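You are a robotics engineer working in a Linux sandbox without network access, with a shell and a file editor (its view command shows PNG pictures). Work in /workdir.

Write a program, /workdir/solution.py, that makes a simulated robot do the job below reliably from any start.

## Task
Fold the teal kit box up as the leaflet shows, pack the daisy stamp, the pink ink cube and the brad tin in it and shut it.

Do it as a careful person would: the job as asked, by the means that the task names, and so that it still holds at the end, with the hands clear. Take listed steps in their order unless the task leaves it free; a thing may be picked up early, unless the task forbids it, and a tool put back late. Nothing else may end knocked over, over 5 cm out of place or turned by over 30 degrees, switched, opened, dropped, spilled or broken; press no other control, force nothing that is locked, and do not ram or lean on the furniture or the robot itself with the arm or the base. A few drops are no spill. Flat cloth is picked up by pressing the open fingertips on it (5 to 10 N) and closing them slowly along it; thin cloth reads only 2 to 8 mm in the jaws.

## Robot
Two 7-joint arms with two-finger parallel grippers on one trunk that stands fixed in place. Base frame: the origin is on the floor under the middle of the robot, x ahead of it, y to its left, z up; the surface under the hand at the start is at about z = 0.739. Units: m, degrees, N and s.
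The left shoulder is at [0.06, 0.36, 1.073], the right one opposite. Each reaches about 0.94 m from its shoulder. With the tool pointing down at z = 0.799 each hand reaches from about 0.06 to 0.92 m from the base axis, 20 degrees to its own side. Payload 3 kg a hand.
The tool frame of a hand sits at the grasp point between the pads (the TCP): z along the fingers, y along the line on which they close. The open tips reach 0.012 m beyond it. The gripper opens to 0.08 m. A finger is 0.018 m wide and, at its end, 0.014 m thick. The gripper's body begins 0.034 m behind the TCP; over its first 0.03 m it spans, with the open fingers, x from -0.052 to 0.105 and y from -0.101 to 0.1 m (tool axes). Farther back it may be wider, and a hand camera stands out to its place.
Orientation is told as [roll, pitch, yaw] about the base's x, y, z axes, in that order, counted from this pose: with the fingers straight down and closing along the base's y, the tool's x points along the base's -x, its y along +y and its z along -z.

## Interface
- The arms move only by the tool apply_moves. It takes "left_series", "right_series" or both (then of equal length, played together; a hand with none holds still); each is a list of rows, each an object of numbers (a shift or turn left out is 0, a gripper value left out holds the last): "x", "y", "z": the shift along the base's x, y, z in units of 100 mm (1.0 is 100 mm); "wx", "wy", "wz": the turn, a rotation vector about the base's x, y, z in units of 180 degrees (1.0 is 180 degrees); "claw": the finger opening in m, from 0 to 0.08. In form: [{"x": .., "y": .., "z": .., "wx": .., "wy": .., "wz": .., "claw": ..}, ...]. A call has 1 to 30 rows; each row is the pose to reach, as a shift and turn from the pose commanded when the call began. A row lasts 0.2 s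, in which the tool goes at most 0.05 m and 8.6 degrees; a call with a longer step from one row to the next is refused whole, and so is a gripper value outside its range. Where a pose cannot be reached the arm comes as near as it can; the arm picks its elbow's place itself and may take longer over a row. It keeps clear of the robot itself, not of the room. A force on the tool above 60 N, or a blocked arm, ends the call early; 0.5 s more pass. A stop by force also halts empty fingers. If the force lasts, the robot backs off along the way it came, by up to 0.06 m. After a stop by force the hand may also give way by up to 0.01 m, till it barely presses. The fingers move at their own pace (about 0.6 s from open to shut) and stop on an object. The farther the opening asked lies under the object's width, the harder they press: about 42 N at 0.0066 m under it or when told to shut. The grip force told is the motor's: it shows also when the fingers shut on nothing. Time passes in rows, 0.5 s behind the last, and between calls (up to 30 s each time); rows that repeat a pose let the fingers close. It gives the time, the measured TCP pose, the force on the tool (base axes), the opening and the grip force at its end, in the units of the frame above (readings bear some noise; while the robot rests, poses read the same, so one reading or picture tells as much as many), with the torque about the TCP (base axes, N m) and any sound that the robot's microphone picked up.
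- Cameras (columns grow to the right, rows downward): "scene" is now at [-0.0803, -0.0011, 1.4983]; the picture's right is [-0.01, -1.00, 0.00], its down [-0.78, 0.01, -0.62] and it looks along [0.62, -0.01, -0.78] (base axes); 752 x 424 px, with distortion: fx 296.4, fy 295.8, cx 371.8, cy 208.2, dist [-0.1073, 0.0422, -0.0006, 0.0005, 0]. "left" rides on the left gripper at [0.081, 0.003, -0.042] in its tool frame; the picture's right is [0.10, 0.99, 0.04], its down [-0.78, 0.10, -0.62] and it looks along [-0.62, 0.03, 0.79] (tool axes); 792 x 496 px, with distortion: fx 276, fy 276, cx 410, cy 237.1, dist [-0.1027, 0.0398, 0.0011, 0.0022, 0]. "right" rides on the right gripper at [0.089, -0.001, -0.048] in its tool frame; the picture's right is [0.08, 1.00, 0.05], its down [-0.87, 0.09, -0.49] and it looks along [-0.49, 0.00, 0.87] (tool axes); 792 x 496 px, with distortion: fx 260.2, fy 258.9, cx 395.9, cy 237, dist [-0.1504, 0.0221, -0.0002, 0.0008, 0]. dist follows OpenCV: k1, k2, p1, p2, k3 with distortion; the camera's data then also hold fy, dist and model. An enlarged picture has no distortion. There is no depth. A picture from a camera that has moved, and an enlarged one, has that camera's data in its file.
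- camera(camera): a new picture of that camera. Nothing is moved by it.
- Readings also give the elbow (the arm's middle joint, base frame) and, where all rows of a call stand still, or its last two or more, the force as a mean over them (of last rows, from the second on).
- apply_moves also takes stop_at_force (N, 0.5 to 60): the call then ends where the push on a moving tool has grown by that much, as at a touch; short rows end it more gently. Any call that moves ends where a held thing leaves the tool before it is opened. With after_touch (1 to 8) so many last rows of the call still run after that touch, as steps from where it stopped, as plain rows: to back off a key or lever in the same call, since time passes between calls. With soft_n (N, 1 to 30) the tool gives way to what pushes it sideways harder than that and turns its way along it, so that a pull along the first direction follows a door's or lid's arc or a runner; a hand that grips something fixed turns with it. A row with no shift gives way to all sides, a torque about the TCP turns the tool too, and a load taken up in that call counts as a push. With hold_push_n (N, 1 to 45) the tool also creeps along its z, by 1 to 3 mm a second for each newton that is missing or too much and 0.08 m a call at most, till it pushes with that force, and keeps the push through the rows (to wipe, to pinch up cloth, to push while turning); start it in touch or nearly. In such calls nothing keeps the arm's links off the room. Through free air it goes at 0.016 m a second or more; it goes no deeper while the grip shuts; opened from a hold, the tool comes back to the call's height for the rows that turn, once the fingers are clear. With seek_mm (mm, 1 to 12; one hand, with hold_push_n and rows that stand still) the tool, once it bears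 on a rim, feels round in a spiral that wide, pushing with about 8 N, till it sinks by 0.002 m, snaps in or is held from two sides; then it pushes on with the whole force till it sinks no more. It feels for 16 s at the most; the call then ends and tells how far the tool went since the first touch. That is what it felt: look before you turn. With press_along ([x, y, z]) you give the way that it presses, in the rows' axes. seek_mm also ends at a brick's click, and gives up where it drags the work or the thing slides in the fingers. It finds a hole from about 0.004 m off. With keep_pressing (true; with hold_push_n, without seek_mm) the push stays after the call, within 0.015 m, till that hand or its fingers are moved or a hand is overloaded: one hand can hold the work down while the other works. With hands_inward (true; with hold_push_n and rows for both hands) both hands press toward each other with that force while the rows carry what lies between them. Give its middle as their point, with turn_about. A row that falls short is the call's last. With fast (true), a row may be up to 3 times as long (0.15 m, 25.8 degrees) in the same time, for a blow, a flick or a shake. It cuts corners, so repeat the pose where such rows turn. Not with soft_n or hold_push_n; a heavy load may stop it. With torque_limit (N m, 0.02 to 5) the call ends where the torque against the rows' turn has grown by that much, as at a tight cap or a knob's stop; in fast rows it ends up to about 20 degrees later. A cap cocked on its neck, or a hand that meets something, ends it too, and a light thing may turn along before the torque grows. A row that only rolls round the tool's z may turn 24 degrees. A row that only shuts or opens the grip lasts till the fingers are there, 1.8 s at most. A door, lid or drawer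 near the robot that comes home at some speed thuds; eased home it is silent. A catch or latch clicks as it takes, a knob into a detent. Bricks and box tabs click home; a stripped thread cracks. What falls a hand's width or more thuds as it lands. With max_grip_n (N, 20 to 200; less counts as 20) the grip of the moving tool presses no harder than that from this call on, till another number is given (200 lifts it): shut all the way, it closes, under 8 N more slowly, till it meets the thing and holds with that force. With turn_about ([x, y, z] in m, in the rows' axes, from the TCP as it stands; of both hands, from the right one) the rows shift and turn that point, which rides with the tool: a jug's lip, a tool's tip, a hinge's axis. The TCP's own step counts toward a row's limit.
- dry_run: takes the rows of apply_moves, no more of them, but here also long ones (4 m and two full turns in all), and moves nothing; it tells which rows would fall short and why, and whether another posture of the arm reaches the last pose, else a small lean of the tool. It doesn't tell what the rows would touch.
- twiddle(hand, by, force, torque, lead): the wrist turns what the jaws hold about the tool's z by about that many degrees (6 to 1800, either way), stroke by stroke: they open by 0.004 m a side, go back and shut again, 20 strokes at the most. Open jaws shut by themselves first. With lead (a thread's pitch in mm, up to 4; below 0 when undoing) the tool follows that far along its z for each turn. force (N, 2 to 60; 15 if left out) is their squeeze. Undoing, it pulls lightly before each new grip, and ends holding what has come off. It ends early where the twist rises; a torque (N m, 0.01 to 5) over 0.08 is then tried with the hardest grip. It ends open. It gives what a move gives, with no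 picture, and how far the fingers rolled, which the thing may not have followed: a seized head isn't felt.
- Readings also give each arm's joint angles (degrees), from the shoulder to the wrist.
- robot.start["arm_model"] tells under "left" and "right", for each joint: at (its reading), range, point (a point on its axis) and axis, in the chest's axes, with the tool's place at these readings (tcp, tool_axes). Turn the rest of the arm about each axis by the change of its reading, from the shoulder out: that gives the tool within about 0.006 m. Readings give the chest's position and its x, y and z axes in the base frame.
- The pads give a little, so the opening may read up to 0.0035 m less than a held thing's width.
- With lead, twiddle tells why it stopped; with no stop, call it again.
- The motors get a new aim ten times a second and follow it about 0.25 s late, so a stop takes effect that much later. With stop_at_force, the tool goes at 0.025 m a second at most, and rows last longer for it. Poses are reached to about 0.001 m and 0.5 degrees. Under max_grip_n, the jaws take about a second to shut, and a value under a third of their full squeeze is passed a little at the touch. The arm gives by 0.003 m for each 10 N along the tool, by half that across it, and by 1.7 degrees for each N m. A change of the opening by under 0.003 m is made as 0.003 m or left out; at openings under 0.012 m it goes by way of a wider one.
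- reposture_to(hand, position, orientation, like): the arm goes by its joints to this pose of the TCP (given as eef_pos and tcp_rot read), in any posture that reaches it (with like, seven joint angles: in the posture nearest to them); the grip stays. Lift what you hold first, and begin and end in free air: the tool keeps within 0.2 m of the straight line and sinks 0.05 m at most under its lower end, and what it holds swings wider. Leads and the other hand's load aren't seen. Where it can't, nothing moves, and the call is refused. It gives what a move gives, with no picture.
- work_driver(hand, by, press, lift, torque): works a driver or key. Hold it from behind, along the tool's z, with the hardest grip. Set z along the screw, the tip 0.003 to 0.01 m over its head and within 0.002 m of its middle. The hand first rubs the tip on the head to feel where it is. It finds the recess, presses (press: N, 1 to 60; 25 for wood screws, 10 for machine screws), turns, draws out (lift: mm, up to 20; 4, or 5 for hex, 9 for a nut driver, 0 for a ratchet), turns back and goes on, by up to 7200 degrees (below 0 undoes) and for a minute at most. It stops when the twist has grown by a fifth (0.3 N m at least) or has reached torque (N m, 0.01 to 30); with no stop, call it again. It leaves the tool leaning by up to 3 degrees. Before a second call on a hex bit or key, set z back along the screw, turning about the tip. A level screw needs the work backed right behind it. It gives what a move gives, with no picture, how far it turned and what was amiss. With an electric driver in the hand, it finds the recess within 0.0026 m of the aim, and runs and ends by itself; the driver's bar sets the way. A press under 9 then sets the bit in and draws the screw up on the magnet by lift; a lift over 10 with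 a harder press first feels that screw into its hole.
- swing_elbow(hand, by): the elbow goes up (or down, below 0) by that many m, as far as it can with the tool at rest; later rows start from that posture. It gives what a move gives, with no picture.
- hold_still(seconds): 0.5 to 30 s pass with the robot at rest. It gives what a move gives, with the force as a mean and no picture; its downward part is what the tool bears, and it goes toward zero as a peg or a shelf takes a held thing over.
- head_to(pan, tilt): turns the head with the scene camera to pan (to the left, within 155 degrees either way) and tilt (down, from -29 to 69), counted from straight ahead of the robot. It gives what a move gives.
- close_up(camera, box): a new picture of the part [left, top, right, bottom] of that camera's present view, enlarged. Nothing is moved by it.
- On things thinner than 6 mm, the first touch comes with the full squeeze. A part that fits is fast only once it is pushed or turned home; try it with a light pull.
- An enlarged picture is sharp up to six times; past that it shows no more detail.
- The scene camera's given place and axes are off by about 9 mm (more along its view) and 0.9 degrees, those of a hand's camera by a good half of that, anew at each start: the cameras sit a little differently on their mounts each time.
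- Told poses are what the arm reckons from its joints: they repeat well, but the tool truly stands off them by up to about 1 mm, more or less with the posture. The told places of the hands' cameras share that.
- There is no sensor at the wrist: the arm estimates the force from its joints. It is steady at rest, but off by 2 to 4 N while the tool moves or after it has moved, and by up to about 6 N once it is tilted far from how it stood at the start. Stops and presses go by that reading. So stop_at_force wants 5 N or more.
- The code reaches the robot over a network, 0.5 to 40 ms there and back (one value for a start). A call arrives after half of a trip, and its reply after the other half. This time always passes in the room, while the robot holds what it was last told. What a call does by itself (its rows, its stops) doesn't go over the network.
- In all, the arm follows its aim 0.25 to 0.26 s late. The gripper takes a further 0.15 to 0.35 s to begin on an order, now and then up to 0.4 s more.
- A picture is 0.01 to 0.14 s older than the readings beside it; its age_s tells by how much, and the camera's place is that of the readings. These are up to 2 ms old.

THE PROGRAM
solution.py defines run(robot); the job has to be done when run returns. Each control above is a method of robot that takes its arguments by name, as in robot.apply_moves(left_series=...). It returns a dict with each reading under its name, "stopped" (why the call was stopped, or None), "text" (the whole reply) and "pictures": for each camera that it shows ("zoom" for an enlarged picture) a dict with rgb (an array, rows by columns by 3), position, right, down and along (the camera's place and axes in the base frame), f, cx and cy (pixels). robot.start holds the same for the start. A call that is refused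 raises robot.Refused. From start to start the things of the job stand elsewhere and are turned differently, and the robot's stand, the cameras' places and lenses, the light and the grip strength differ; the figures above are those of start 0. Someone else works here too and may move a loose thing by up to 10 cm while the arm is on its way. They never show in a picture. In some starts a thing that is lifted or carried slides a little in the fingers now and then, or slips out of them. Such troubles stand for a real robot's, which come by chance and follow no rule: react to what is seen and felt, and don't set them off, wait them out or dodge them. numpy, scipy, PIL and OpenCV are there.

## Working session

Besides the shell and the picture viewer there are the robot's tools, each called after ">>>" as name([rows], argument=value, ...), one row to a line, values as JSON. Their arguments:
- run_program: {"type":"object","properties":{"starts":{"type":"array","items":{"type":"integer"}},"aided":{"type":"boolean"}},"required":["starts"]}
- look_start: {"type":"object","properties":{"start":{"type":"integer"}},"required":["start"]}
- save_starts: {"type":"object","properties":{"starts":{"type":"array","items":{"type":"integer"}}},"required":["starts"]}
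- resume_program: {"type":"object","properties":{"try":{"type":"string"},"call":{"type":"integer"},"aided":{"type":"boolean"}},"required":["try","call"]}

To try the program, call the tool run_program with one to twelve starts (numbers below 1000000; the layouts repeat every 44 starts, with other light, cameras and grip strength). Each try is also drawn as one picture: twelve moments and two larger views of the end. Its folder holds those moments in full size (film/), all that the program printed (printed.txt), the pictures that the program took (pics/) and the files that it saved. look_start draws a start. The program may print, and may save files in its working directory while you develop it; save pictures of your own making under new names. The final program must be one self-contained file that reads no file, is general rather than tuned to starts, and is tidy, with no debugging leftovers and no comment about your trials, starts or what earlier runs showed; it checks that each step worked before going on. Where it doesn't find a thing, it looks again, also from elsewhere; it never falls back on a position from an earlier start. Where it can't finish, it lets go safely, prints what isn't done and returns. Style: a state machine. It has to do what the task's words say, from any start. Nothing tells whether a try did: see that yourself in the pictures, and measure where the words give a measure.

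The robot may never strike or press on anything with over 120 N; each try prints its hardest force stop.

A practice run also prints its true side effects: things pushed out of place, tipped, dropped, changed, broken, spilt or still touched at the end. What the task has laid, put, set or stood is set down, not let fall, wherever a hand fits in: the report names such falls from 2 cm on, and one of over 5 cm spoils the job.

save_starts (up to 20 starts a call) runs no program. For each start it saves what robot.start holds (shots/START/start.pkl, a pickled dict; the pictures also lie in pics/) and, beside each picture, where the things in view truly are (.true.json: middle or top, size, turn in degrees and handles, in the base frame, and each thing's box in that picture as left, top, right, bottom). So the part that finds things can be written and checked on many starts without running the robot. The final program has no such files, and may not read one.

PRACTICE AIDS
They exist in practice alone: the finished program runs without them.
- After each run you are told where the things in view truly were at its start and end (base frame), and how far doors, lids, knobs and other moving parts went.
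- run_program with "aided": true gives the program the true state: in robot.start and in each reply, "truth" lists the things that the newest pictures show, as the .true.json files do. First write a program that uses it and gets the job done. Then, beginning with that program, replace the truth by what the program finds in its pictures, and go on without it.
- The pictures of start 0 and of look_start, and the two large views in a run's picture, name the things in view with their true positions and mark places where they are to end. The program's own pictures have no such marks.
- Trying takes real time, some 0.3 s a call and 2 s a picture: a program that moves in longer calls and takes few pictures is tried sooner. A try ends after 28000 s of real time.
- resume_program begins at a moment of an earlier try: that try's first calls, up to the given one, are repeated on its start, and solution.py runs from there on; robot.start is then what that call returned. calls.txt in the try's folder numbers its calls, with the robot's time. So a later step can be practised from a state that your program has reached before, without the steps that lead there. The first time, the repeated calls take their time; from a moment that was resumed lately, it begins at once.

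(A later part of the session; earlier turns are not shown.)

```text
truly, at the end (base frame, m): teal kit box middle [0.504, -0.268, 0.742], turned -170.0 degrees; daisy stamp middle [0.298, 0.026, 0.756], turned -104.0 degrees; teal kit box inside top [0.505, -0.269, 0.743], turned -170.0 degrees; pink ink cube middle [0.353, 0.013, 0.755], turned 123.0 degrees; brad tin middle [0.43, -0.041, 0.755], turned -111.0 degrees; teal kit box right side middle [0.415, -0.283, 0.766], turned to 80.8 degrees (shut 90.0, open 0.0); teal kit box right back ear middle [0.454, -0.348, 0.77], turned to 85.0 degrees (shut 90.0, open 0.0); teal kit box right front ear middle [0.431, -0.21, 0.77], turned to 86.7 degrees (shut 90.0, open 0.0); teal kit box back wall middle [0.521, -0.362, 0.742], turned to -0.0 degrees (shut 90.0, open 0.0); teal kit box front wall middle [0.487, -0.173, 0.742], turned to 0.0 degrees (shut 90.0, open 0.0); teal kit box wall top middle [0.483, -0.145, 0.742], turned to 0.1 degrees (shut 90.0, open 0.0); teal kit box left front ear middle [0.553, -0.188, 0.771], turned to 86.2 degrees (shut 90.0, open 0.0); teal kit box left back ear middle [0.579, -0.326, 0.77], turned to 85.7 degrees (shut 90.0, open 0.0); teal kit box left side middle [0.594, -0.252, 0.766], turned to 80.2 degrees (shut 90.0, open 0.0); teal kit box inner wall middle [0.478, -0.118, 0.742], turned to -0.0 degrees (shut 90.0, open 0.0); teal kit box right lid wing middle [0.438, -0.473, 0.742], turned to 0.0 degrees (shut 90.0, open 0.0)
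truly, parts that move: teal kit box lid turns from 90 (shut) to 0 (open) degrees: 0 at the start, 0 to 0.7 on the way, 0 at the end; teal kit box left lid wing turns from 90 (shut) to 0 (open) degrees: 0 at the start, 0 to 0.1 on the way, -0 at the end; teal kit box inner wall turns from 90 (shut) to 0 (open) degrees: -0 at the start, -0 to -0 on the way, -0 at the end; teal kit box lid flap turns from 90 (shut) to 0 (open) degrees: 0 at the start, 0 to 0 on the way, 0 at the end; teal kit box back wall turns from 90 (shut) to 0 (open) degrees: -0 at the start, -1 to 0.7 on the way, -0 at the end; teal kit box left back ear turns from 90 (shut) to 0 (open) degrees: 0 at the start, -2.3 to 146.3 on the way, 85.7 at the end; teal kit box wall top turns from 90 (shut) to 0 (open) degrees: -0 at the start, -0 to 0.1 on the way, 0.1 at the end; teal kit box left front ear turns from 90 (shut) to 0 (open) degrees: -0 at the start, -2.3 to 147.5 on the way, 86.2 at the end
Setback in the state act: stopped in row 18 (right hand): the force on the tool passed its limit at 64 N (the readings are from after the stop); the commanded pose is now the measured one
Setback in the state act: stopped in row 23 (right hand): the force on the tool passed its limit at 66 N (the readings are from after the stop); the commanded pose is now the measured one
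Setback in the state act: stopped in row 11 (right hand): the force on the tool passed its limit at 66 N (the readings are from after the stop); the commanded pose is now the measured one
Setback in the state act: the blank would not slide into place
Setback in the state act: the blank would not slide into place
Setback in the state act: a pose was out of reach
Setback in the state let go: a pose was out of reach
Setback in the state let go: a pose was out of reach
Setback in the state let go: a pose was out of reach
Setback in the state let go: a pose was out of reach
Setback in the state let go: a pose was out of reach
Setback in the state let go: a pose was out of reach
Setback in the state let go: a pose was out of reach
Setback in the state let go: a pose was out of reach
Setback in the state let go: a pose was out of reach
Setback in the state let go: a pose was out of reach
Setback in the state let go: a pose was out of reach
Setback in the state let go: a pose was out of reach
Setback in the state let go: a pose was out of reach
Setback in the state let go: a pose was out of reach
Setback in the state let go: a pose was out of reach
Setback in the state let go: a pose was out of reach
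Setback in the state let go: a pose was out of reach
Setback in the state let go: a pose was out of reach
Setback in the state let go: a pose was out of reach
Setback in the state stand back: a pose was out of reach
Not done: lift the front edge, lock the front wall, raise the back wall, fold the left wing, fold the right wing, fold the flap, pack the daisy stamp, pack the pink ink cube, pack the brad tin, shut the lid.

start 53532: the program ran to its end; ended at 493 s after 299 calls; force stops 1, the hardest at 60 N; side effects: none; picture: runs/055_start53532/film.png
truly, at the start (base frame, m): teal kit box middle [0.455, -0.224, 0.737], turned 171.0 degrees; daisy stamp middle [0.558, 0.027, 0.751], turned -110.0 degrees; teal kit box inside top [0.454, -0.225, 0.738], turned 171.0 degrees; pink ink cube middle [0.488, 0.035, 0.751], turned -86.0 degrees; brad tin middle [0.387, 0.086, 0.75], turned -87.0 degrees; teal kit box left back ear middle [0.549, -0.336, 0.737], turned to 0.0 degrees (shut 90.0, open 0.0); teal kit box left lid wing middle [0.524, -0.428, 0.737], turned to 0.0 degrees (shut 90.0, open 0.0); teal kit box left side middle [0.564, -0.241, 0.737], turned to -0.0 degrees (shut 90.0, open 0.0); teal kit box back wall middle [0.439, -0.319, 0.737], turned to -0.0 degrees (shut 90.0, open 0.0); teal kit box lid middle [0.425, -0.409, 0.737], turned to 0.0 degrees (shut 90.0, open 0.0); teal kit box left front ear middle [0.58, -0.145, 0.737], turned to -0.0 degrees (shut 90.0, open 0.0); teal kit box lid flap middle [0.411, -0.494, 0.737], turned to 0.0 degrees (shut 90.0, open 0.0); teal kit box right back ear middle [0.33, -0.301, 0.737], turned to 0.0 degrees (shut 90.0, open 0.0); teal kit box right lid wing middle [0.325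, -0.396, 0.737], turned to 0.0 degrees (shut 90.0, open 0.0); teal kit box front wall middle [0.47, -0.129, 0.737], turned to -0.0 degrees (shut 90.0, open 0.0); kit goods board middle [0.475, 0.04, 0.738], turned -115.0 degrees
truly, at the end (base frame, m): teal kit box middle [0.489, -0.239, 0.737], turned -150.0 degrees; daisy stamp middle [0.558, 0.027, 0.751], turned -110.0 degrees; teal kit box inside top [0.49, -0.241, 0.739], turned -150.0 degrees; pink ink cube middle [0.488, 0.035, 0.751], turned -86.0 degrees; brad tin middle [0.387, 0.086, 0.75], turned -87.0 degrees; teal kit box right side middle [0.411, -0.284, 0.761], turned to 81.2 degrees (shut 90.0, open 0.0); teal kit box right back ear middle [0.469, -0.331, 0.765], turned to 86.7 degrees (shut 90.0, open 0.0); teal kit box right front ear middle [0.401, -0.209, 0.766], turned to 86.9 degrees (shut 90.0, open 0.0); teal kit box back wall middle [0.537, -0.323, 0.737], turned to -0.0 degrees (shut 90.0, open 0.0); teal kit box front wall middle [0.441, -0.156, 0.737], turned to 0.1 degrees (shut 90.0, open 0.0); teal kit box wall top middle [0.427, -0.132, 0.737], turned to 0.1 degrees (shut 90.0, open 0.0); teal kit box left front ear middle [0.508, -0.147, 0.766], turned to 85.9 degrees (shut 90.0, open 0.0); teal kit box left back ear middle [0.579, -0.268, 0.766], turned to 86.8 degrees (shut 90.0, open 0.0); teal kit box left side middle [0.568, -0.194, 0.761], turned to 80.1 degrees (shut 90.0, open 0.0); teal kit box inner wall middle [0.413, -0.108, 0.737], turned to -0.0 degrees (shut 90.0, open 0.0); teal kit box right lid wing middle [0.497, -0.454, 0.737], turned to 0.0 degrees (shut 90.0, open 0.0)
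truly, parts that move: teal kit box left back ear turns from 90 (shut) to 0 (open) degrees: 0 at the start, -1.9 to 147.2 on the way, 86.8 at the end; teal kit box left lid wing turns from 90 (shut) to 0 (open) degrees: 0 at the start, 0 to 0 on the way, 0 at the end; teal kit box left side turns from 90 (shut) to 0 (open) degrees: -0 at the start, -0 to 135.3 on the way, 80.1 at the end; teal kit box back wall turns from 90 (shut) to 0 (open) degrees: -0 at the start, -0.7 to 0.3 on the way, -0 at the end; teal kit box lid turns from 90 (shut) to 0 (open) degrees: 0 at the start, 0 to 0.5 on the way, 0 at the end; teal kit box left front ear turns from 90 (shut) to 0 (open) degrees: -0 at the start, -1.9 to 147.2 on the way, 85.9 at the end; teal kit box lid flap turns from 90 (shut) to 0 (open) degrees: 0 at the start, 0 to 0 on the way, 0 at the end; teal kit box right back ear turns from 90 (shut) to 0 (open) degrees: 0 at the start, -7.3 to 146.1 on the way, 86.7 at the end
Setback in the state act: stopped in row 2 (right hand): the force on the tool passed its limit at 60 N (the readings are from after the stop); the commanded pose is now the measured one
Setback in the state act: a pose was out of reach
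Setback in the state let go: a pose was out of reach
Setback in the state let go: a pose was out of reach
Setback in the state let go: a pose was out of reach
Setback in the state let go: a pose was out of reach
Setback in the state let go: a pose was out of reach
Setback in the state let go: a pose was out of reach
Setback in the state let go: a pose was out of reach
Setback in the state let go: a pose was out of reach
Setback in the state let go: a pose was out of reach
Setback in the state let go: a pose was out of reach
Setback in the state let go: a pose was out of reach
Setback in the state let go: a pose was out of reach
Setback in the state let go: a pose was out of reach
Setback in the state let go: a pose was out of reach
Setback in the state let go: a pose was out of reach
Setback in the state let go: a pose was out of reach
Setback in the state let go: a pose was out of reach
Setback in the state let go: a pose was out of reach
Setback in the state let go: a pose was out of reach
Setback in the state let go: a pose was out of reach
Setback in the state let go: a pose was out of reach
Setback in the state let go: a pose was out of reach
Setback in the state let go: a pose was out of reach
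Setback in the state stand back: a pose was out of reach
Not done: lift the front edge, lock the front wall, raise the back wall, fold the left wing, fold the right wing, fold the flap, pack the daisy stamp, pack the pink ink cube, pack the brad tin, shut the lid.

start 1089: the program ran to its end; ended at 1052 s after 582 calls; force stops 0; side effects: none; picture: runs/055_start1089/film.png
truly, at the start (base frame, m): teal kit box middle [0.53, -0.273, 0.736], turned 128.0 degrees; daisy stamp middle [0.5, 0.05, 0.751], turned 2.0 degrees; teal kit box inside top [0.528, -0.274, 0.738], turned 128.0 degrees; pink ink cube middle [0.602, 0.011, 0.75], turned 9.0 degrees; brad tin middle [0.659, 0.021, 0.75], turned -147.0 degrees; kit goods board middle [0.588, 0.023, 0.738], turned 83.0 degrees; teal kit box back wall middle [0.453, -0.332, 0.736], turned to -0.0 degrees (shut 90.0, open 0.0); teal kit box left back ear middle [0.522, -0.419, 0.736], turned to 0.0 degrees (shut 90.0, open 0.0); teal kit box left side middle [0.598, -0.361, 0.736], turned to -0.0 degrees (shut 90.0, open 0.0); teal kit box lid middle [0.381, -0.387, 0.736], turned to 0.0 degrees (shut 90.0, open 0.0); teal kit box right front ear middle [0.539, -0.126, 0.736], turned to -0.0 degrees (shut 90.0, open 0.0); teal kit box left lid wing middle [0.44, -0.469, 0.736], turned to 0.0 degrees (shut 90.0, open 0.0); teal kit box front wall middle [0.606, -0.214, 0.736], turned to -0.0 degrees (shut 90.0, open 0.0); teal kit box right back ear middle [0.386, -0.243, 0.736], turned to 0.0 degrees (shut 90.0, open 0.0); teal kit box right side middle [0.462, -0.185, 0.736], turned to 0.0 degrees (shut 90.0, open 0.0); teal kit box left front ear middle [0.675, -0.302, 0.736],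 turned to -0.0 degrees (shut 90.0, open 0.0)
truly, at the end (base frame, m): teal kit box middle [0.477, -0.15, 0.736], turned -180.0 degrees; teal kit box back wall middle [0.477, -0.223, 0.761], turned to 87.4 degrees (shut 90.0, open 0.0); teal kit box lid middle [0.477, -0.158, 0.784], turned to 93.3 degrees (shut 90.0, open 0.0); teal kit box left lid wing middle [0.559, -0.154, 0.766], turned to 88.8 degrees (shut 90.0, open 0.0); teal kit box right lid wing middle [0.394, -0.155, 0.766], turned to 87.8 degrees (shut 90.0, open 0.0); teal kit box left side middle [0.563, -0.15, 0.761], turned to 89.6 degrees (shut 90.0, open 0.0); teal kit box right side middle [0.39, -0.151, 0.761], turned to 89.6 degrees (shut 90.0, open 0.0); teal kit box wall top middle [0.476, -0.082, 0.785], turned to 93.1 degrees (shut 90.0, open 0.0); teal kit box lid flap middle [0.476, -0.09, 0.763], turned to 86.3 degrees (shut 90.0, open 0.0); teal kit box inner wall middle [0.476, -0.086, 0.761], turned to 86.0 degrees (shut 90.0, open 0.0); teal kit box front wall middle [0.476, -0.079, 0.761], turned to 89.4 degrees (shut 90.0, open 0.0)
truly, parts that move: teal kit box back wall turns from 90 (shut) to 0 (open) degrees: -0 at the start, -0.5 to 90.5 on the way, 87.4 at the end; teal kit box left back ear turns from 90 (shut) to 0 (open) degrees: 0 at the start, -5.6 to 146.9 on the way, 89.4 at the end; teal kit box left side turns from 90 (shut) to 0 (open) degrees: -0 at the start, -0 to 137.2 on the way, 89.6 at the end; teal kit box lid turns from 90 (shut) to 0 (open) degrees: 0 at the start, -0.2 to 93.4 on the way, 93.3 at the end; teal kit box right front ear turns from 90 (shut) to 0 (open) degrees: -0 at the start, -4.8 to 144.9 on the way, 89.6 at the end; teal kit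 box left lid wing turns from 90 (shut) to 0 (open) degrees: 0 at the start, 0 to 151.5 on the way, 88.8 at the end; teal kit box front wall turns from 90 (shut) to 0 (open) degrees: -0 at the start, -0 to 90.6 on the way, 89.4 at the end; teal kit box right back ear turns from 90 (shut) to 0 (open) degrees: 0 at the start, -4.7 to 146.7 on the way, 89.4 at the end
The box is folded, packed and shut.

start 210357: the program ran to its end; ended at 1038 s after 570 calls; force stops 0; side effects: none; picture: runs/055_start210357/film.png
truly, at the start (base frame, m): teal kit box middle [0.39, -0.068, 0.733], turned -150.0 degrees; daisy stamp middle [0.455, 0.311, 0.747], turned -142.0 degrees; teal kit box inside top [0.39, -0.07, 0.734], turned -150.0 degrees; pink ink cube middle [0.412, 0.213, 0.747], turned -125.0 degrees; brad tin middle [0.379, 0.168, 0.746], turned -96.0 degrees; teal kit box left back ear middle [0.533, -0.097, 0.733], turned to 0.0 degrees (shut 90.0, open 0.0); teal kit box left lid wing middle [0.571, -0.184, 0.733], turned to 0.0 degrees (shut 90.0, open 0.0); teal kit box back wall middle [0.437, -0.152, 0.733], turned to -0.0 degrees (shut 90.0, open 0.0); teal kit box lid middle [0.482, -0.231, 0.733], turned to 0.0 degrees (shut 90.0, open 0.0); teal kit box left side middle [0.486, -0.013, 0.733], turned to 0.0 degrees (shut 90.0, open 0.0); teal kit box lid flap middle [0.525, -0.306, 0.733], turned to 0.0 degrees (shut 90.0, open 0.0); teal kit box right lid wing middle [0.396, -0.283, 0.733], turned to 0.0 degrees (shut 90.0, open 0.0); teal kit box right back ear middle [0.34, -0.206, 0.733], turned to 0.0 degrees (shut 90.0, open 0.0); kit goods board middle [0.427, 0.239, 0.734], turned -39.0 degrees; teal kit box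 right side middle [0.293, -0.123, 0.733], turned to 0.0 degrees (shut 90.0, open 0.0); teal kit box left front ear middle [0.438, 0.071, 0.733], turned to -0.0 degrees (shut 90.0, open 0.0)
truly, at the end (base frame, m): teal kit box middle [0.475, -0.091, 0.733], turned -180.0 degrees; kit goods board middle [0.427, 0.239, 0.734], turned -39.0 degrees; teal kit box back wall middle [0.475, -0.164, 0.757], turned to 87.5 degrees (shut 90.0, open 0.0); teal kit box lid middle [0.475, -0.098, 0.781], turned to 93.5 degrees (shut 90.0, open 0.0); teal kit box left lid wing middle [0.557, -0.095, 0.762], turned to 88.7 degrees (shut 90.0, open 0.0); teal kit box right lid wing middle [0.392, -0.096, 0.762], turned to 88.5 degrees (shut 90.0, open 0.0); teal kit box left side middle [0.562, -0.091, 0.757], turned to 89.4 degrees (shut 90.0, open 0.0); teal kit box right side middle [0.388, -0.092, 0.757], turned to 89.4 degrees (shut 90.0, open 0.0)
truly, parts that move: teal kit box left back ear turns from 90 (shut) to 0 (open) degrees: 0 at the start, -3.2 to 145.5 on the way, 89.5 at the end; teal kit box left lid wing turns from 90 (shut) to 0 (open) degrees: 0 at the start, 0 to 150.8 on the way, 88.7 at the end; teal kit box back wall turns from 90 (shut) to 0 (open) degrees: -0 at the start, -1.2 to 90.5 on the way, 87.5 at the end; teal kit box lid turns from 90 (shut) to 0 (open) degrees: 0 at the start, -0.2 to 93.5 on the way, 93.5 at the end; teal kit box left side turns from 90 (shut) to 0 (open) degrees: 0 at the start, 0 to 136 on the way, 89.4 at the end; teal kit box lid flap turns from 90 (shut) to 0 (open) degrees: 0 at the start, 0 to 104.7 on the way, 86.2 at the end; teal kit box right lid wing turns from 90 (shut) to 0 (open) degrees: 0 at the start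, 0 to 150.1 on the way, 88.5 at the end; teal kit box right back ear turns from 90 (shut) to 0 (open) degrees: 0 at the start, -2.8 to 147.4 on the way, 89.5 at the end
The box is folded, packed and shut.

start 845998: the program ran to its end; ended at 999 s after 568 calls; force stops 0; side effects: none; picture: runs/055_start845998/film.png
truly, at the start (base frame, m): teal kit box middle [0.599, -0.232, 0.741], turned -157.0 degrees; daisy stamp middle [0.556, 0.095, 0.755], turned 85.0 degrees; teal kit box inside top [0.6, -0.233, 0.743], turned -157.0 degrees; pink ink cube middle [0.606, 0.124, 0.755], turned -67.0 degrees; brad tin middle [0.658, 0.226, 0.754], turned 117.0 degrees; teal kit box right side middle [0.496, -0.275, 0.741], turned to 0.0 degrees (shut 90.0, open 0.0); teal kit box right front ear middle [0.459, -0.185, 0.741], turned to -0.0 degrees (shut 90.0, open 0.0); teal kit box right back ear middle [0.534, -0.363, 0.741], turned to 0.0 degrees (shut 90.0, open 0.0); kit goods board middle [0.601, 0.146, 0.742], turned 134.0 degrees; teal kit box front wall middle [0.562, -0.143, 0.741], turned to -0.0 degrees (shut 90.0, open 0.0); teal kit box back wall middle [0.636, -0.32, 0.741], turned to -0.0 degrees (shut 90.0, open 0.0); teal kit box wall top middle [0.551, -0.117, 0.741], turned to -0.0 degrees (shut 90.0, open 0.0); teal kit box inner wall middle [0.541, -0.092, 0.741], turned to -0.0 degrees (shut 90.0, open 0.0); teal kit box right lid wing middle [0.58, -0.446, 0.741], turned to 0.0 degrees (shut 90.0, open 0.0); teal kit box lid middle [0.671, -0.404, 0.741], turned to 0.0 degrees (shut 90.0, open 0.0); teal kit box left side middle [0.702, -0.189, 0.741], turned to -0.0 degrees (shut 90.0, open 0.0)
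truly, at the end (base frame, m): teal kit box middle [0.536, -0.09, 0.741], turned -180.0 degrees; teal kit box back wall middle [0.537, -0.163, 0.766], turned to 87.5 degrees (shut 90.0, open 0.0); teal kit box lid middle [0.536, -0.097, 0.789], turned to 93.4 degrees (shut 90.0, open 0.0); kit goods board middle [0.601, 0.146, 0.742], turned 134.0 degrees; teal kit box right lid wing middle [0.454, -0.095, 0.77], turned to 88.4 degrees (shut 90.0, open 0.0); teal kit box right side middle [0.45, -0.091, 0.766], turned to 89.6 degrees (shut 90.0, open 0.0)
truly, parts that move: teal kit box right side turns from 90 (shut) to 0 (open) degrees: 0 at the start, 0 to 136.4 on the way, 89.6 at the end; teal kit box right front ear turns from 90 (shut) to 0 (open) degrees: -0 at the start, -4 to 144.1 on the way, 89.6 at the end; teal kit box right back ear turns from 90 (shut) to 0 (open) degrees: 0 at the start, -4 to 145.8 on the way, 89.4 at the end; teal kit box front wall turns from 90 (shut) to 0 (open) degrees: -0 at the start, -1.2 to 90.6 on the way, 89.4 at the end; teal kit box back wall turns from 90 (shut) to 0 (open) degrees: -0 at the start, -0.9 to 90.5 on the way, 87.5 at the end; teal kit box wall top turns from 90 (shut) to 0 (open) degrees: -0 at the start, -0 to 97.4 on the way, 93.3 at the end; teal kit box inner wall turns from 90 (shut) to 0 (open) degrees: -0 at the start, -1.5 to 107.6 on the way, 85.9 at the end; teal kit box right lid wing turns from 90 (shut) to 0 (open) degrees: 0 at the start, 0 to 150.6 on the way, 88.4 at the end
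The box is folded, packed and shut.

start 678447: the program ran to its end; ended at 1048 s after 592 calls; force stops 0; side effects: none; picture: runs/055_start678447/film.png
truly, at the start (base frame, m): teal kit box middle [0.538, -0.148, 0.732], turned -153.0 degrees; daisy stamp middle [0.722, 0.025, 0.747], turned 147.0 degrees; teal kit box inside top [0.539, -0.15, 0.734], turned -153.0 degrees; pink ink cube middle [0.695, 0.09, 0.747], turned 26.0 degrees; brad tin middle [0.696, 0.157, 0.746], turned -173.0 degrees; teal kit box back wall middle [0.582, -0.234, 0.732], turned to -0.0 degrees (shut 90.0, open 0.0); teal kit box left back ear middle [0.681, -0.184, 0.732], turned to 0.0 degrees (shut 90.0, open 0.0); teal kit box left lid wing middle [0.714, -0.273, 0.732], turned to 0.0 degrees (shut 90.0, open 0.0); teal kit box lid middle [0.623, -0.316, 0.732], turned to 0.0 degrees (shut 90.0, open 0.0); teal kit box inner wall middle [0.47, -0.013, 0.732], turned to -0.0 degrees (shut 90.0, open 0.0); teal kit box left side middle [0.638, -0.098, 0.732], turned to -0.0 degrees (shut 90.0, open 0.0); teal kit box wall top middle [0.482, -0.038, 0.732], turned to -0.0 degrees (shut 90.0, open 0.0); teal kit box left front ear middle [0.594, -0.011, 0.732], turned to -0.0 degrees (shut 90.0, open 0.0); teal kit box lid flap middle [0.662, -0.393, 0.732], turned to 0.0 degrees (shut 90.0, open 0.0); kit goods board middle [0.708, 0.096, 0.734], turned -161.0 degrees; teal kit box right back ear middle [0.483, -0.284, 0.732], turned to 0.0 degrees (shut 90.0, open 0.0)
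truly, at the end (base frame, m): teal kit box middle [0.506, -0.075, 0.732], turned 175.0 degrees; teal kit box back wall middle [0.5, -0.148, 0.757], turned to 87.4 degrees (shut 90.0, open 0.0); teal kit box lid middle [0.506, -0.082, 0.781], turned to 93.0 degrees (shut 90.0, open 0.0)
truly, parts that move: teal kit box back wall turns from 90 (shut) to 0 (open) degrees: -0 at the start, -1.4 to 90.5 on the way, 87.4 at the end; teal kit box left back ear turns from 90 (shut) to 0 (open) degrees: 0 at the start, -2.2 to 147 on the way, 89.4 at the end; teal kit box left lid wing turns from 90 (shut) to 0 (open) degrees: 0 at the start, 0 to 151 on the way, 88.3 at the end; teal kit box lid turns from 90 (shut) to 0 (open) degrees: 0 at the start, -0.2 to 93 on the way, 93 at the end; teal kit box inner wall turns from 90 (shut) to 0 (open) degrees: -0 at the start, -1.7 to 108.8 on the way, 88.5 at the end; teal kit box left side turns from 90 (shut) to 0 (open) degrees: -0 at the start, -0 to 135.5 on the way, 89.3 at the end; teal kit box wall top turns from 90 (shut) to 0 (open) degrees: -0 at the start, -0 to 97.8 on the way, 90.6 at the end; teal kit box left front ear turns from 90 (shut) to 0 (open) degrees: -0 at the start, -2.2 to 144.9 on the way, 89.6 at the end
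The box is folded, packed and shut.

start 538459: the program ran to its end; ended at 1087 s after 596 calls; force stops 0; side effects: none; picture: runs/055_start538459/film.png
truly, at the start (base frame, m): teal kit box middle [0.473, -0.14, 0.732], turned -119.0 degrees; daisy stamp middle [0.684, 0.152, 0.747], turned -97.0 degrees; teal kit box inside top [0.474, -0.141, 0.734], turned -119.0 degrees; pink ink cube middle [0.628, 0.179, 0.747], turned 117.0 degrees; brad tin middle [0.559, 0.239, 0.746], turned -74.0 degrees; kit goods board middle [0.642, 0.189, 0.734], turned -122.0 degrees; teal kit box back wall middle [0.557, -0.186, 0.732], turned to -0.0 degrees (shut 90.0, open 0.0); teal kit box right back ear middle [0.503, -0.283, 0.732], turned to 0.0 degrees (shut 90.0, open 0.0); teal kit box lid middle [0.637, -0.23, 0.732], turned to 0.0 degrees (shut 90.0, open 0.0); teal kit box right lid wing middle [0.591, -0.32, 0.732], turned to 0.0 degrees (shut 90.0, open 0.0); teal kit box right side middle [0.419, -0.238, 0.732], turned to 0.0 degrees (shut 90.0, open 0.0); teal kit box left back ear middle [0.61, -0.089, 0.732], turned to 0.0 degrees (shut 90.0, open 0.0); teal kit box left front ear middle [0.44, 0.004, 0.732], turned to -0.0 degrees (shut 90.0, open 0.0); teal kit box left lid wing middle [0.688, -0.143, 0.732], turned to 0.0 degrees (shut 90.0, open 0.0); teal kit box left side middle [0.526, -0.043, 0.732], turned to -0.0 degrees (shut 90.0, open 0.0); teal kit box lid flap middle [0.713, -0.271, 0.732], turned to 0.0 degrees (shut 90.0, open 0.0)
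truly, at the end (base frame, m): teal kit box middle [0.477, -0.06, 0.732], turned -180.0 degrees; teal kit box back wall middle [0.477, -0.133, 0.757], turned to 87.4 degrees (shut 90.0, open 0.0); teal kit box right back ear middle [0.418, -0.129, 0.757], turned to 89.4 degrees (shut 90.0, open 0.0); kit goods board middle [0.642, 0.189, 0.734], turned -122.0 degrees; teal kit box lid middle [0.477, -0.068, 0.781], turned to 93.0 degrees (shut 90.0, open 0.0)
truly, parts that move: teal kit box back wall turns from 90 (shut) to 0 (open) degrees: -0 at the start, -1.1 to 90.5 on the way, 87.4 at the end; teal kit box right back ear turns from 90 (shut) to 0 (open) degrees: 0 at the start, -2.8 to 146.4 on the way, 89.4 at the end; teal kit box lid turns from 90 (shut) to 0 (open) degrees: 0 at the start, -0.8 to 93 on the way, 93 at the end; teal kit box right lid wing turns from 90 (shut) to 0 (open) degrees: 0 at the start, 0 to 150.7 on the way, 88.4 at the end; teal kit box right side turns from 90 (shut) to 0 (open) degrees: 0 at the start, 0 to 135.8 on the way, 89.3 at the end; teal kit box left back ear turns from 90 (shut) to 0 (open) degrees: 0 at the start, -3 to 147.1 on the way, 89.4 at the end; teal kit box left front ear turns from 90 (shut) to 0 (open) degrees: -0 at the start, -3 to 146 on the way, 89.6 at the end; teal kit box left lid wing turns from 90 (shut) to 0 (open) degrees: 0 at the start, 0 to 150.1 on the way, 88.3 at the end
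Setback in the state act: the daisy stamp slipped out of the fingers
Setback in the state act: the daisy stamp slipped out of the fingers
The box is folded, packed and shut.

start 460932: the program ran to its end; ended at 990 s after 550 calls; force stops 0; side effects: none; picture: runs/055_start460932/film.png
truly, at the start (base frame, m): teal kit box middle [0.611, -0.184, 0.739], turned -89.0 degrees; daisy stamp middle [0.652, 0.063, 0.753], turned -42.0 degrees; teal kit box inside top [0.613, -0.184, 0.74], turned -89.0 degrees; pink ink cube middle [0.703, 0.126, 0.752], turned -145.0 degrees; brad tin middle [0.793, 0.167, 0.753], turned 104.0 degrees; teal kit box right side middle [0.613, -0.295, 0.739], turned to -0.0 degrees (shut 90.0, open 0.0); teal kit box right front ear middle [0.516, -0.297, 0.739], turned to -0.0 degrees (shut 90.0, open 0.0); teal kit box front wall middle [0.515, -0.186, 0.739], turned to -0.0 degrees (shut 90.0, open 0.0); teal kit box right back ear middle [0.709, -0.293, 0.739], turned to 0.0 degrees (shut 90.0, open 0.0); teal kit box back wall middle [0.707, -0.182, 0.739], turned to -0.0 degrees (shut 90.0, open 0.0); teal kit box wall top middle [0.487, -0.186, 0.739], turned to -0.0 degrees (shut 90.0, open 0.0); teal kit box inner wall middle [0.459, -0.187, 0.739], turned to -0.0 degrees (shut 90.0, open 0.0); teal kit box left side middle [0.609, -0.073, 0.739], turned to -0.0 degrees (shut 90.0, open 0.0); teal kit box right lid wing middle [0.803, -0.281, 0.739], turned to 0.0 degrees (shut 90.0, open 0.0); teal kit box left front ear middle [0.512, -0.075, 0.739], turned to -0.0 degrees (shut 90.0, open 0.0); teal kit box lid middle [0.798, -0.181, 0.739], turned to 0.0 degrees (shut 90.0, open 0.0)
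truly, at the end (base frame, m): teal kit box middle [0.552, -0.06, 0.739], turned -180.0 degrees; teal kit box back wall middle [0.553, -0.133, 0.763], turned to 87.4 degrees (shut 90.0, open 0.0)
truly, parts that move: teal kit box right side turns from 90 (shut) to 0 (open) degrees: -0 at the start, -0 to 136.2 on the way, 89.3 at the end; teal kit box right front ear turns from 90 (shut) to 0 (open) degrees: -0 at the start, -3.6 to 144.6 on the way, 89.6 at the end; teal kit box front wall turns from 90 (shut) to 0 (open) degrees: -0 at the start, -1.2 to 90.6 on the way, 89.4 at the end; teal kit box right back ear turns from 90 (shut) to 0 (open) degrees: 0 at the start, -3.6 to 147.1 on the way, 89.4 at the end; teal kit box back wall turns from 90 (shut) to 0 (open) degrees: -0 at the start, -2.1 to 90.5 on the way, 87.4 at the end; teal kit box wall top turns from 90 (shut) to 0 (open) degrees: -0 at the start, -0 to 97.7 on the way, 90.3 at the end; teal kit box inner wall turns from 90 (shut) to 0 (open) degrees: -0 at the start, -1.5 to 110.1 on the way, 88.9 at the end; teal kit box left side turns from 90 (shut) to 0 (open) degrees: -0 at the start, -0 to 135.6 on the way, 89.3 at the end
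The box is folded, packed and shut.

start 32024: the program ran to its end; ended at 974 s after 542 calls; force stops 0; side effects: none; picture: runs/055_start32024/film.png
truly, at the start (base frame, m): teal kit box middle [0.596, -0.191, 0.741], turned -175.0 degrees; daisy stamp middle [0.639, 0.058, 0.755], turned -83.0 degrees; teal kit box inside top [0.596, -0.193, 0.743], turned -175.0 degrees; pink ink cube middle [0.674, 0.14, 0.755], turned -16.0 degrees; brad tin middle [0.73, 0.176, 0.755], turned -36.0 degrees; kit goods board middle [0.672, 0.129, 0.742], turned 143.0 degrees; teal kit box right back ear middle [0.495, -0.297, 0.741], turned to 0.0 degrees (shut 90.0, open 0.0); teal kit box right side middle [0.486, -0.202, 0.741], turned to 0.0 degrees (shut 90.0, open 0.0); teal kit box back wall middle [0.605, -0.287, 0.741], turned to -0.0 degrees (shut 90.0, open 0.0); teal kit box right lid wing middle [0.514, -0.39, 0.741], turned to 0.0 degrees (shut 90.0, open 0.0); teal kit box right front ear middle [0.477, -0.105, 0.741], turned to -0.0 degrees (shut 90.0, open 0.0); teal kit box lid middle [0.614, -0.378, 0.741], turned to 0.0 degrees (shut 90.0, open 0.0); teal kit box front wall middle [0.587, -0.095, 0.741], turned to -0.0 degrees (shut 90.0, open 0.0); teal kit box inner wall middle [0.582, -0.04, 0.741], turned to -0.0 degrees (shut 90.0, open 0.0); teal kit box wall top middle [0.585, -0.068, 0.741], turned to -0.0 degrees (shut 90.0, open 0.0); teal kit box left back ear middle [0.716, -0.276, 0.741], turned to 0.0 degrees (shut 90.0, open 0.0)
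truly, at the end (base frame, m): teal kit box middle [0.549, -0.09, 0.741], turned 180.0 degrees; teal kit box back wall middle [0.549, -0.163, 0.766], turned to 87.4 degrees (shut 90.0, open 0.0); teal kit box lid middle [0.549, -0.097, 0.789], turned to 93.2 degrees (shut 90.0, open 0.0); teal kit box right lid wing middle [0.466, -0.094, 0.771], turned to 88.0 degrees (shut 90.0, open 0.0); teal kit box right side middle [0.462, -0.09, 0.766], turned to 89.4 degrees (shut 90.0, open 0.0)
truly, parts that move: teal kit box right back ear turns from 90 (shut) to 0 (open) degrees: 0 at the start, -5.7 to 146.9 on the way, 89.4 at the end; teal kit box right side turns from 90 (shut) to 0 (open) degrees: 0 at the start, 0 to 137.3 on the way, 89.4 at the end; teal kit box back wall turns from 90 (shut) to 0 (open) degrees: -0 at the start, -1.7 to 90.5 on the way, 87.4 at the end; teal kit box right lid wing turns from 90 (shut) to 0 (open) degrees: 0 at the start, 0 to 149.3 on the way, 88 at the end; teal kit box right front ear turns from 90 (shut) to 0 (open) degrees: -0 at the start, -5.8 to 147 on the way, 89.6 at the end; teal kit box lid turns from 90 (shut) to 0 (open) degrees: 0 at the start, -0.3 to 93.2 on the way, 93.2 at the end; teal kit box front wall turns from 90 (shut) to 0 (open) degrees: -0 at the start, -0 to 90.6 on the way, 89.4 at the end; teal kit box inner wall turns from 90 (shut) to 0 (open) degrees: -0 at the start, -0 to 108 on the way, 87.4 at the end
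The box is folded, packed and shut.
```

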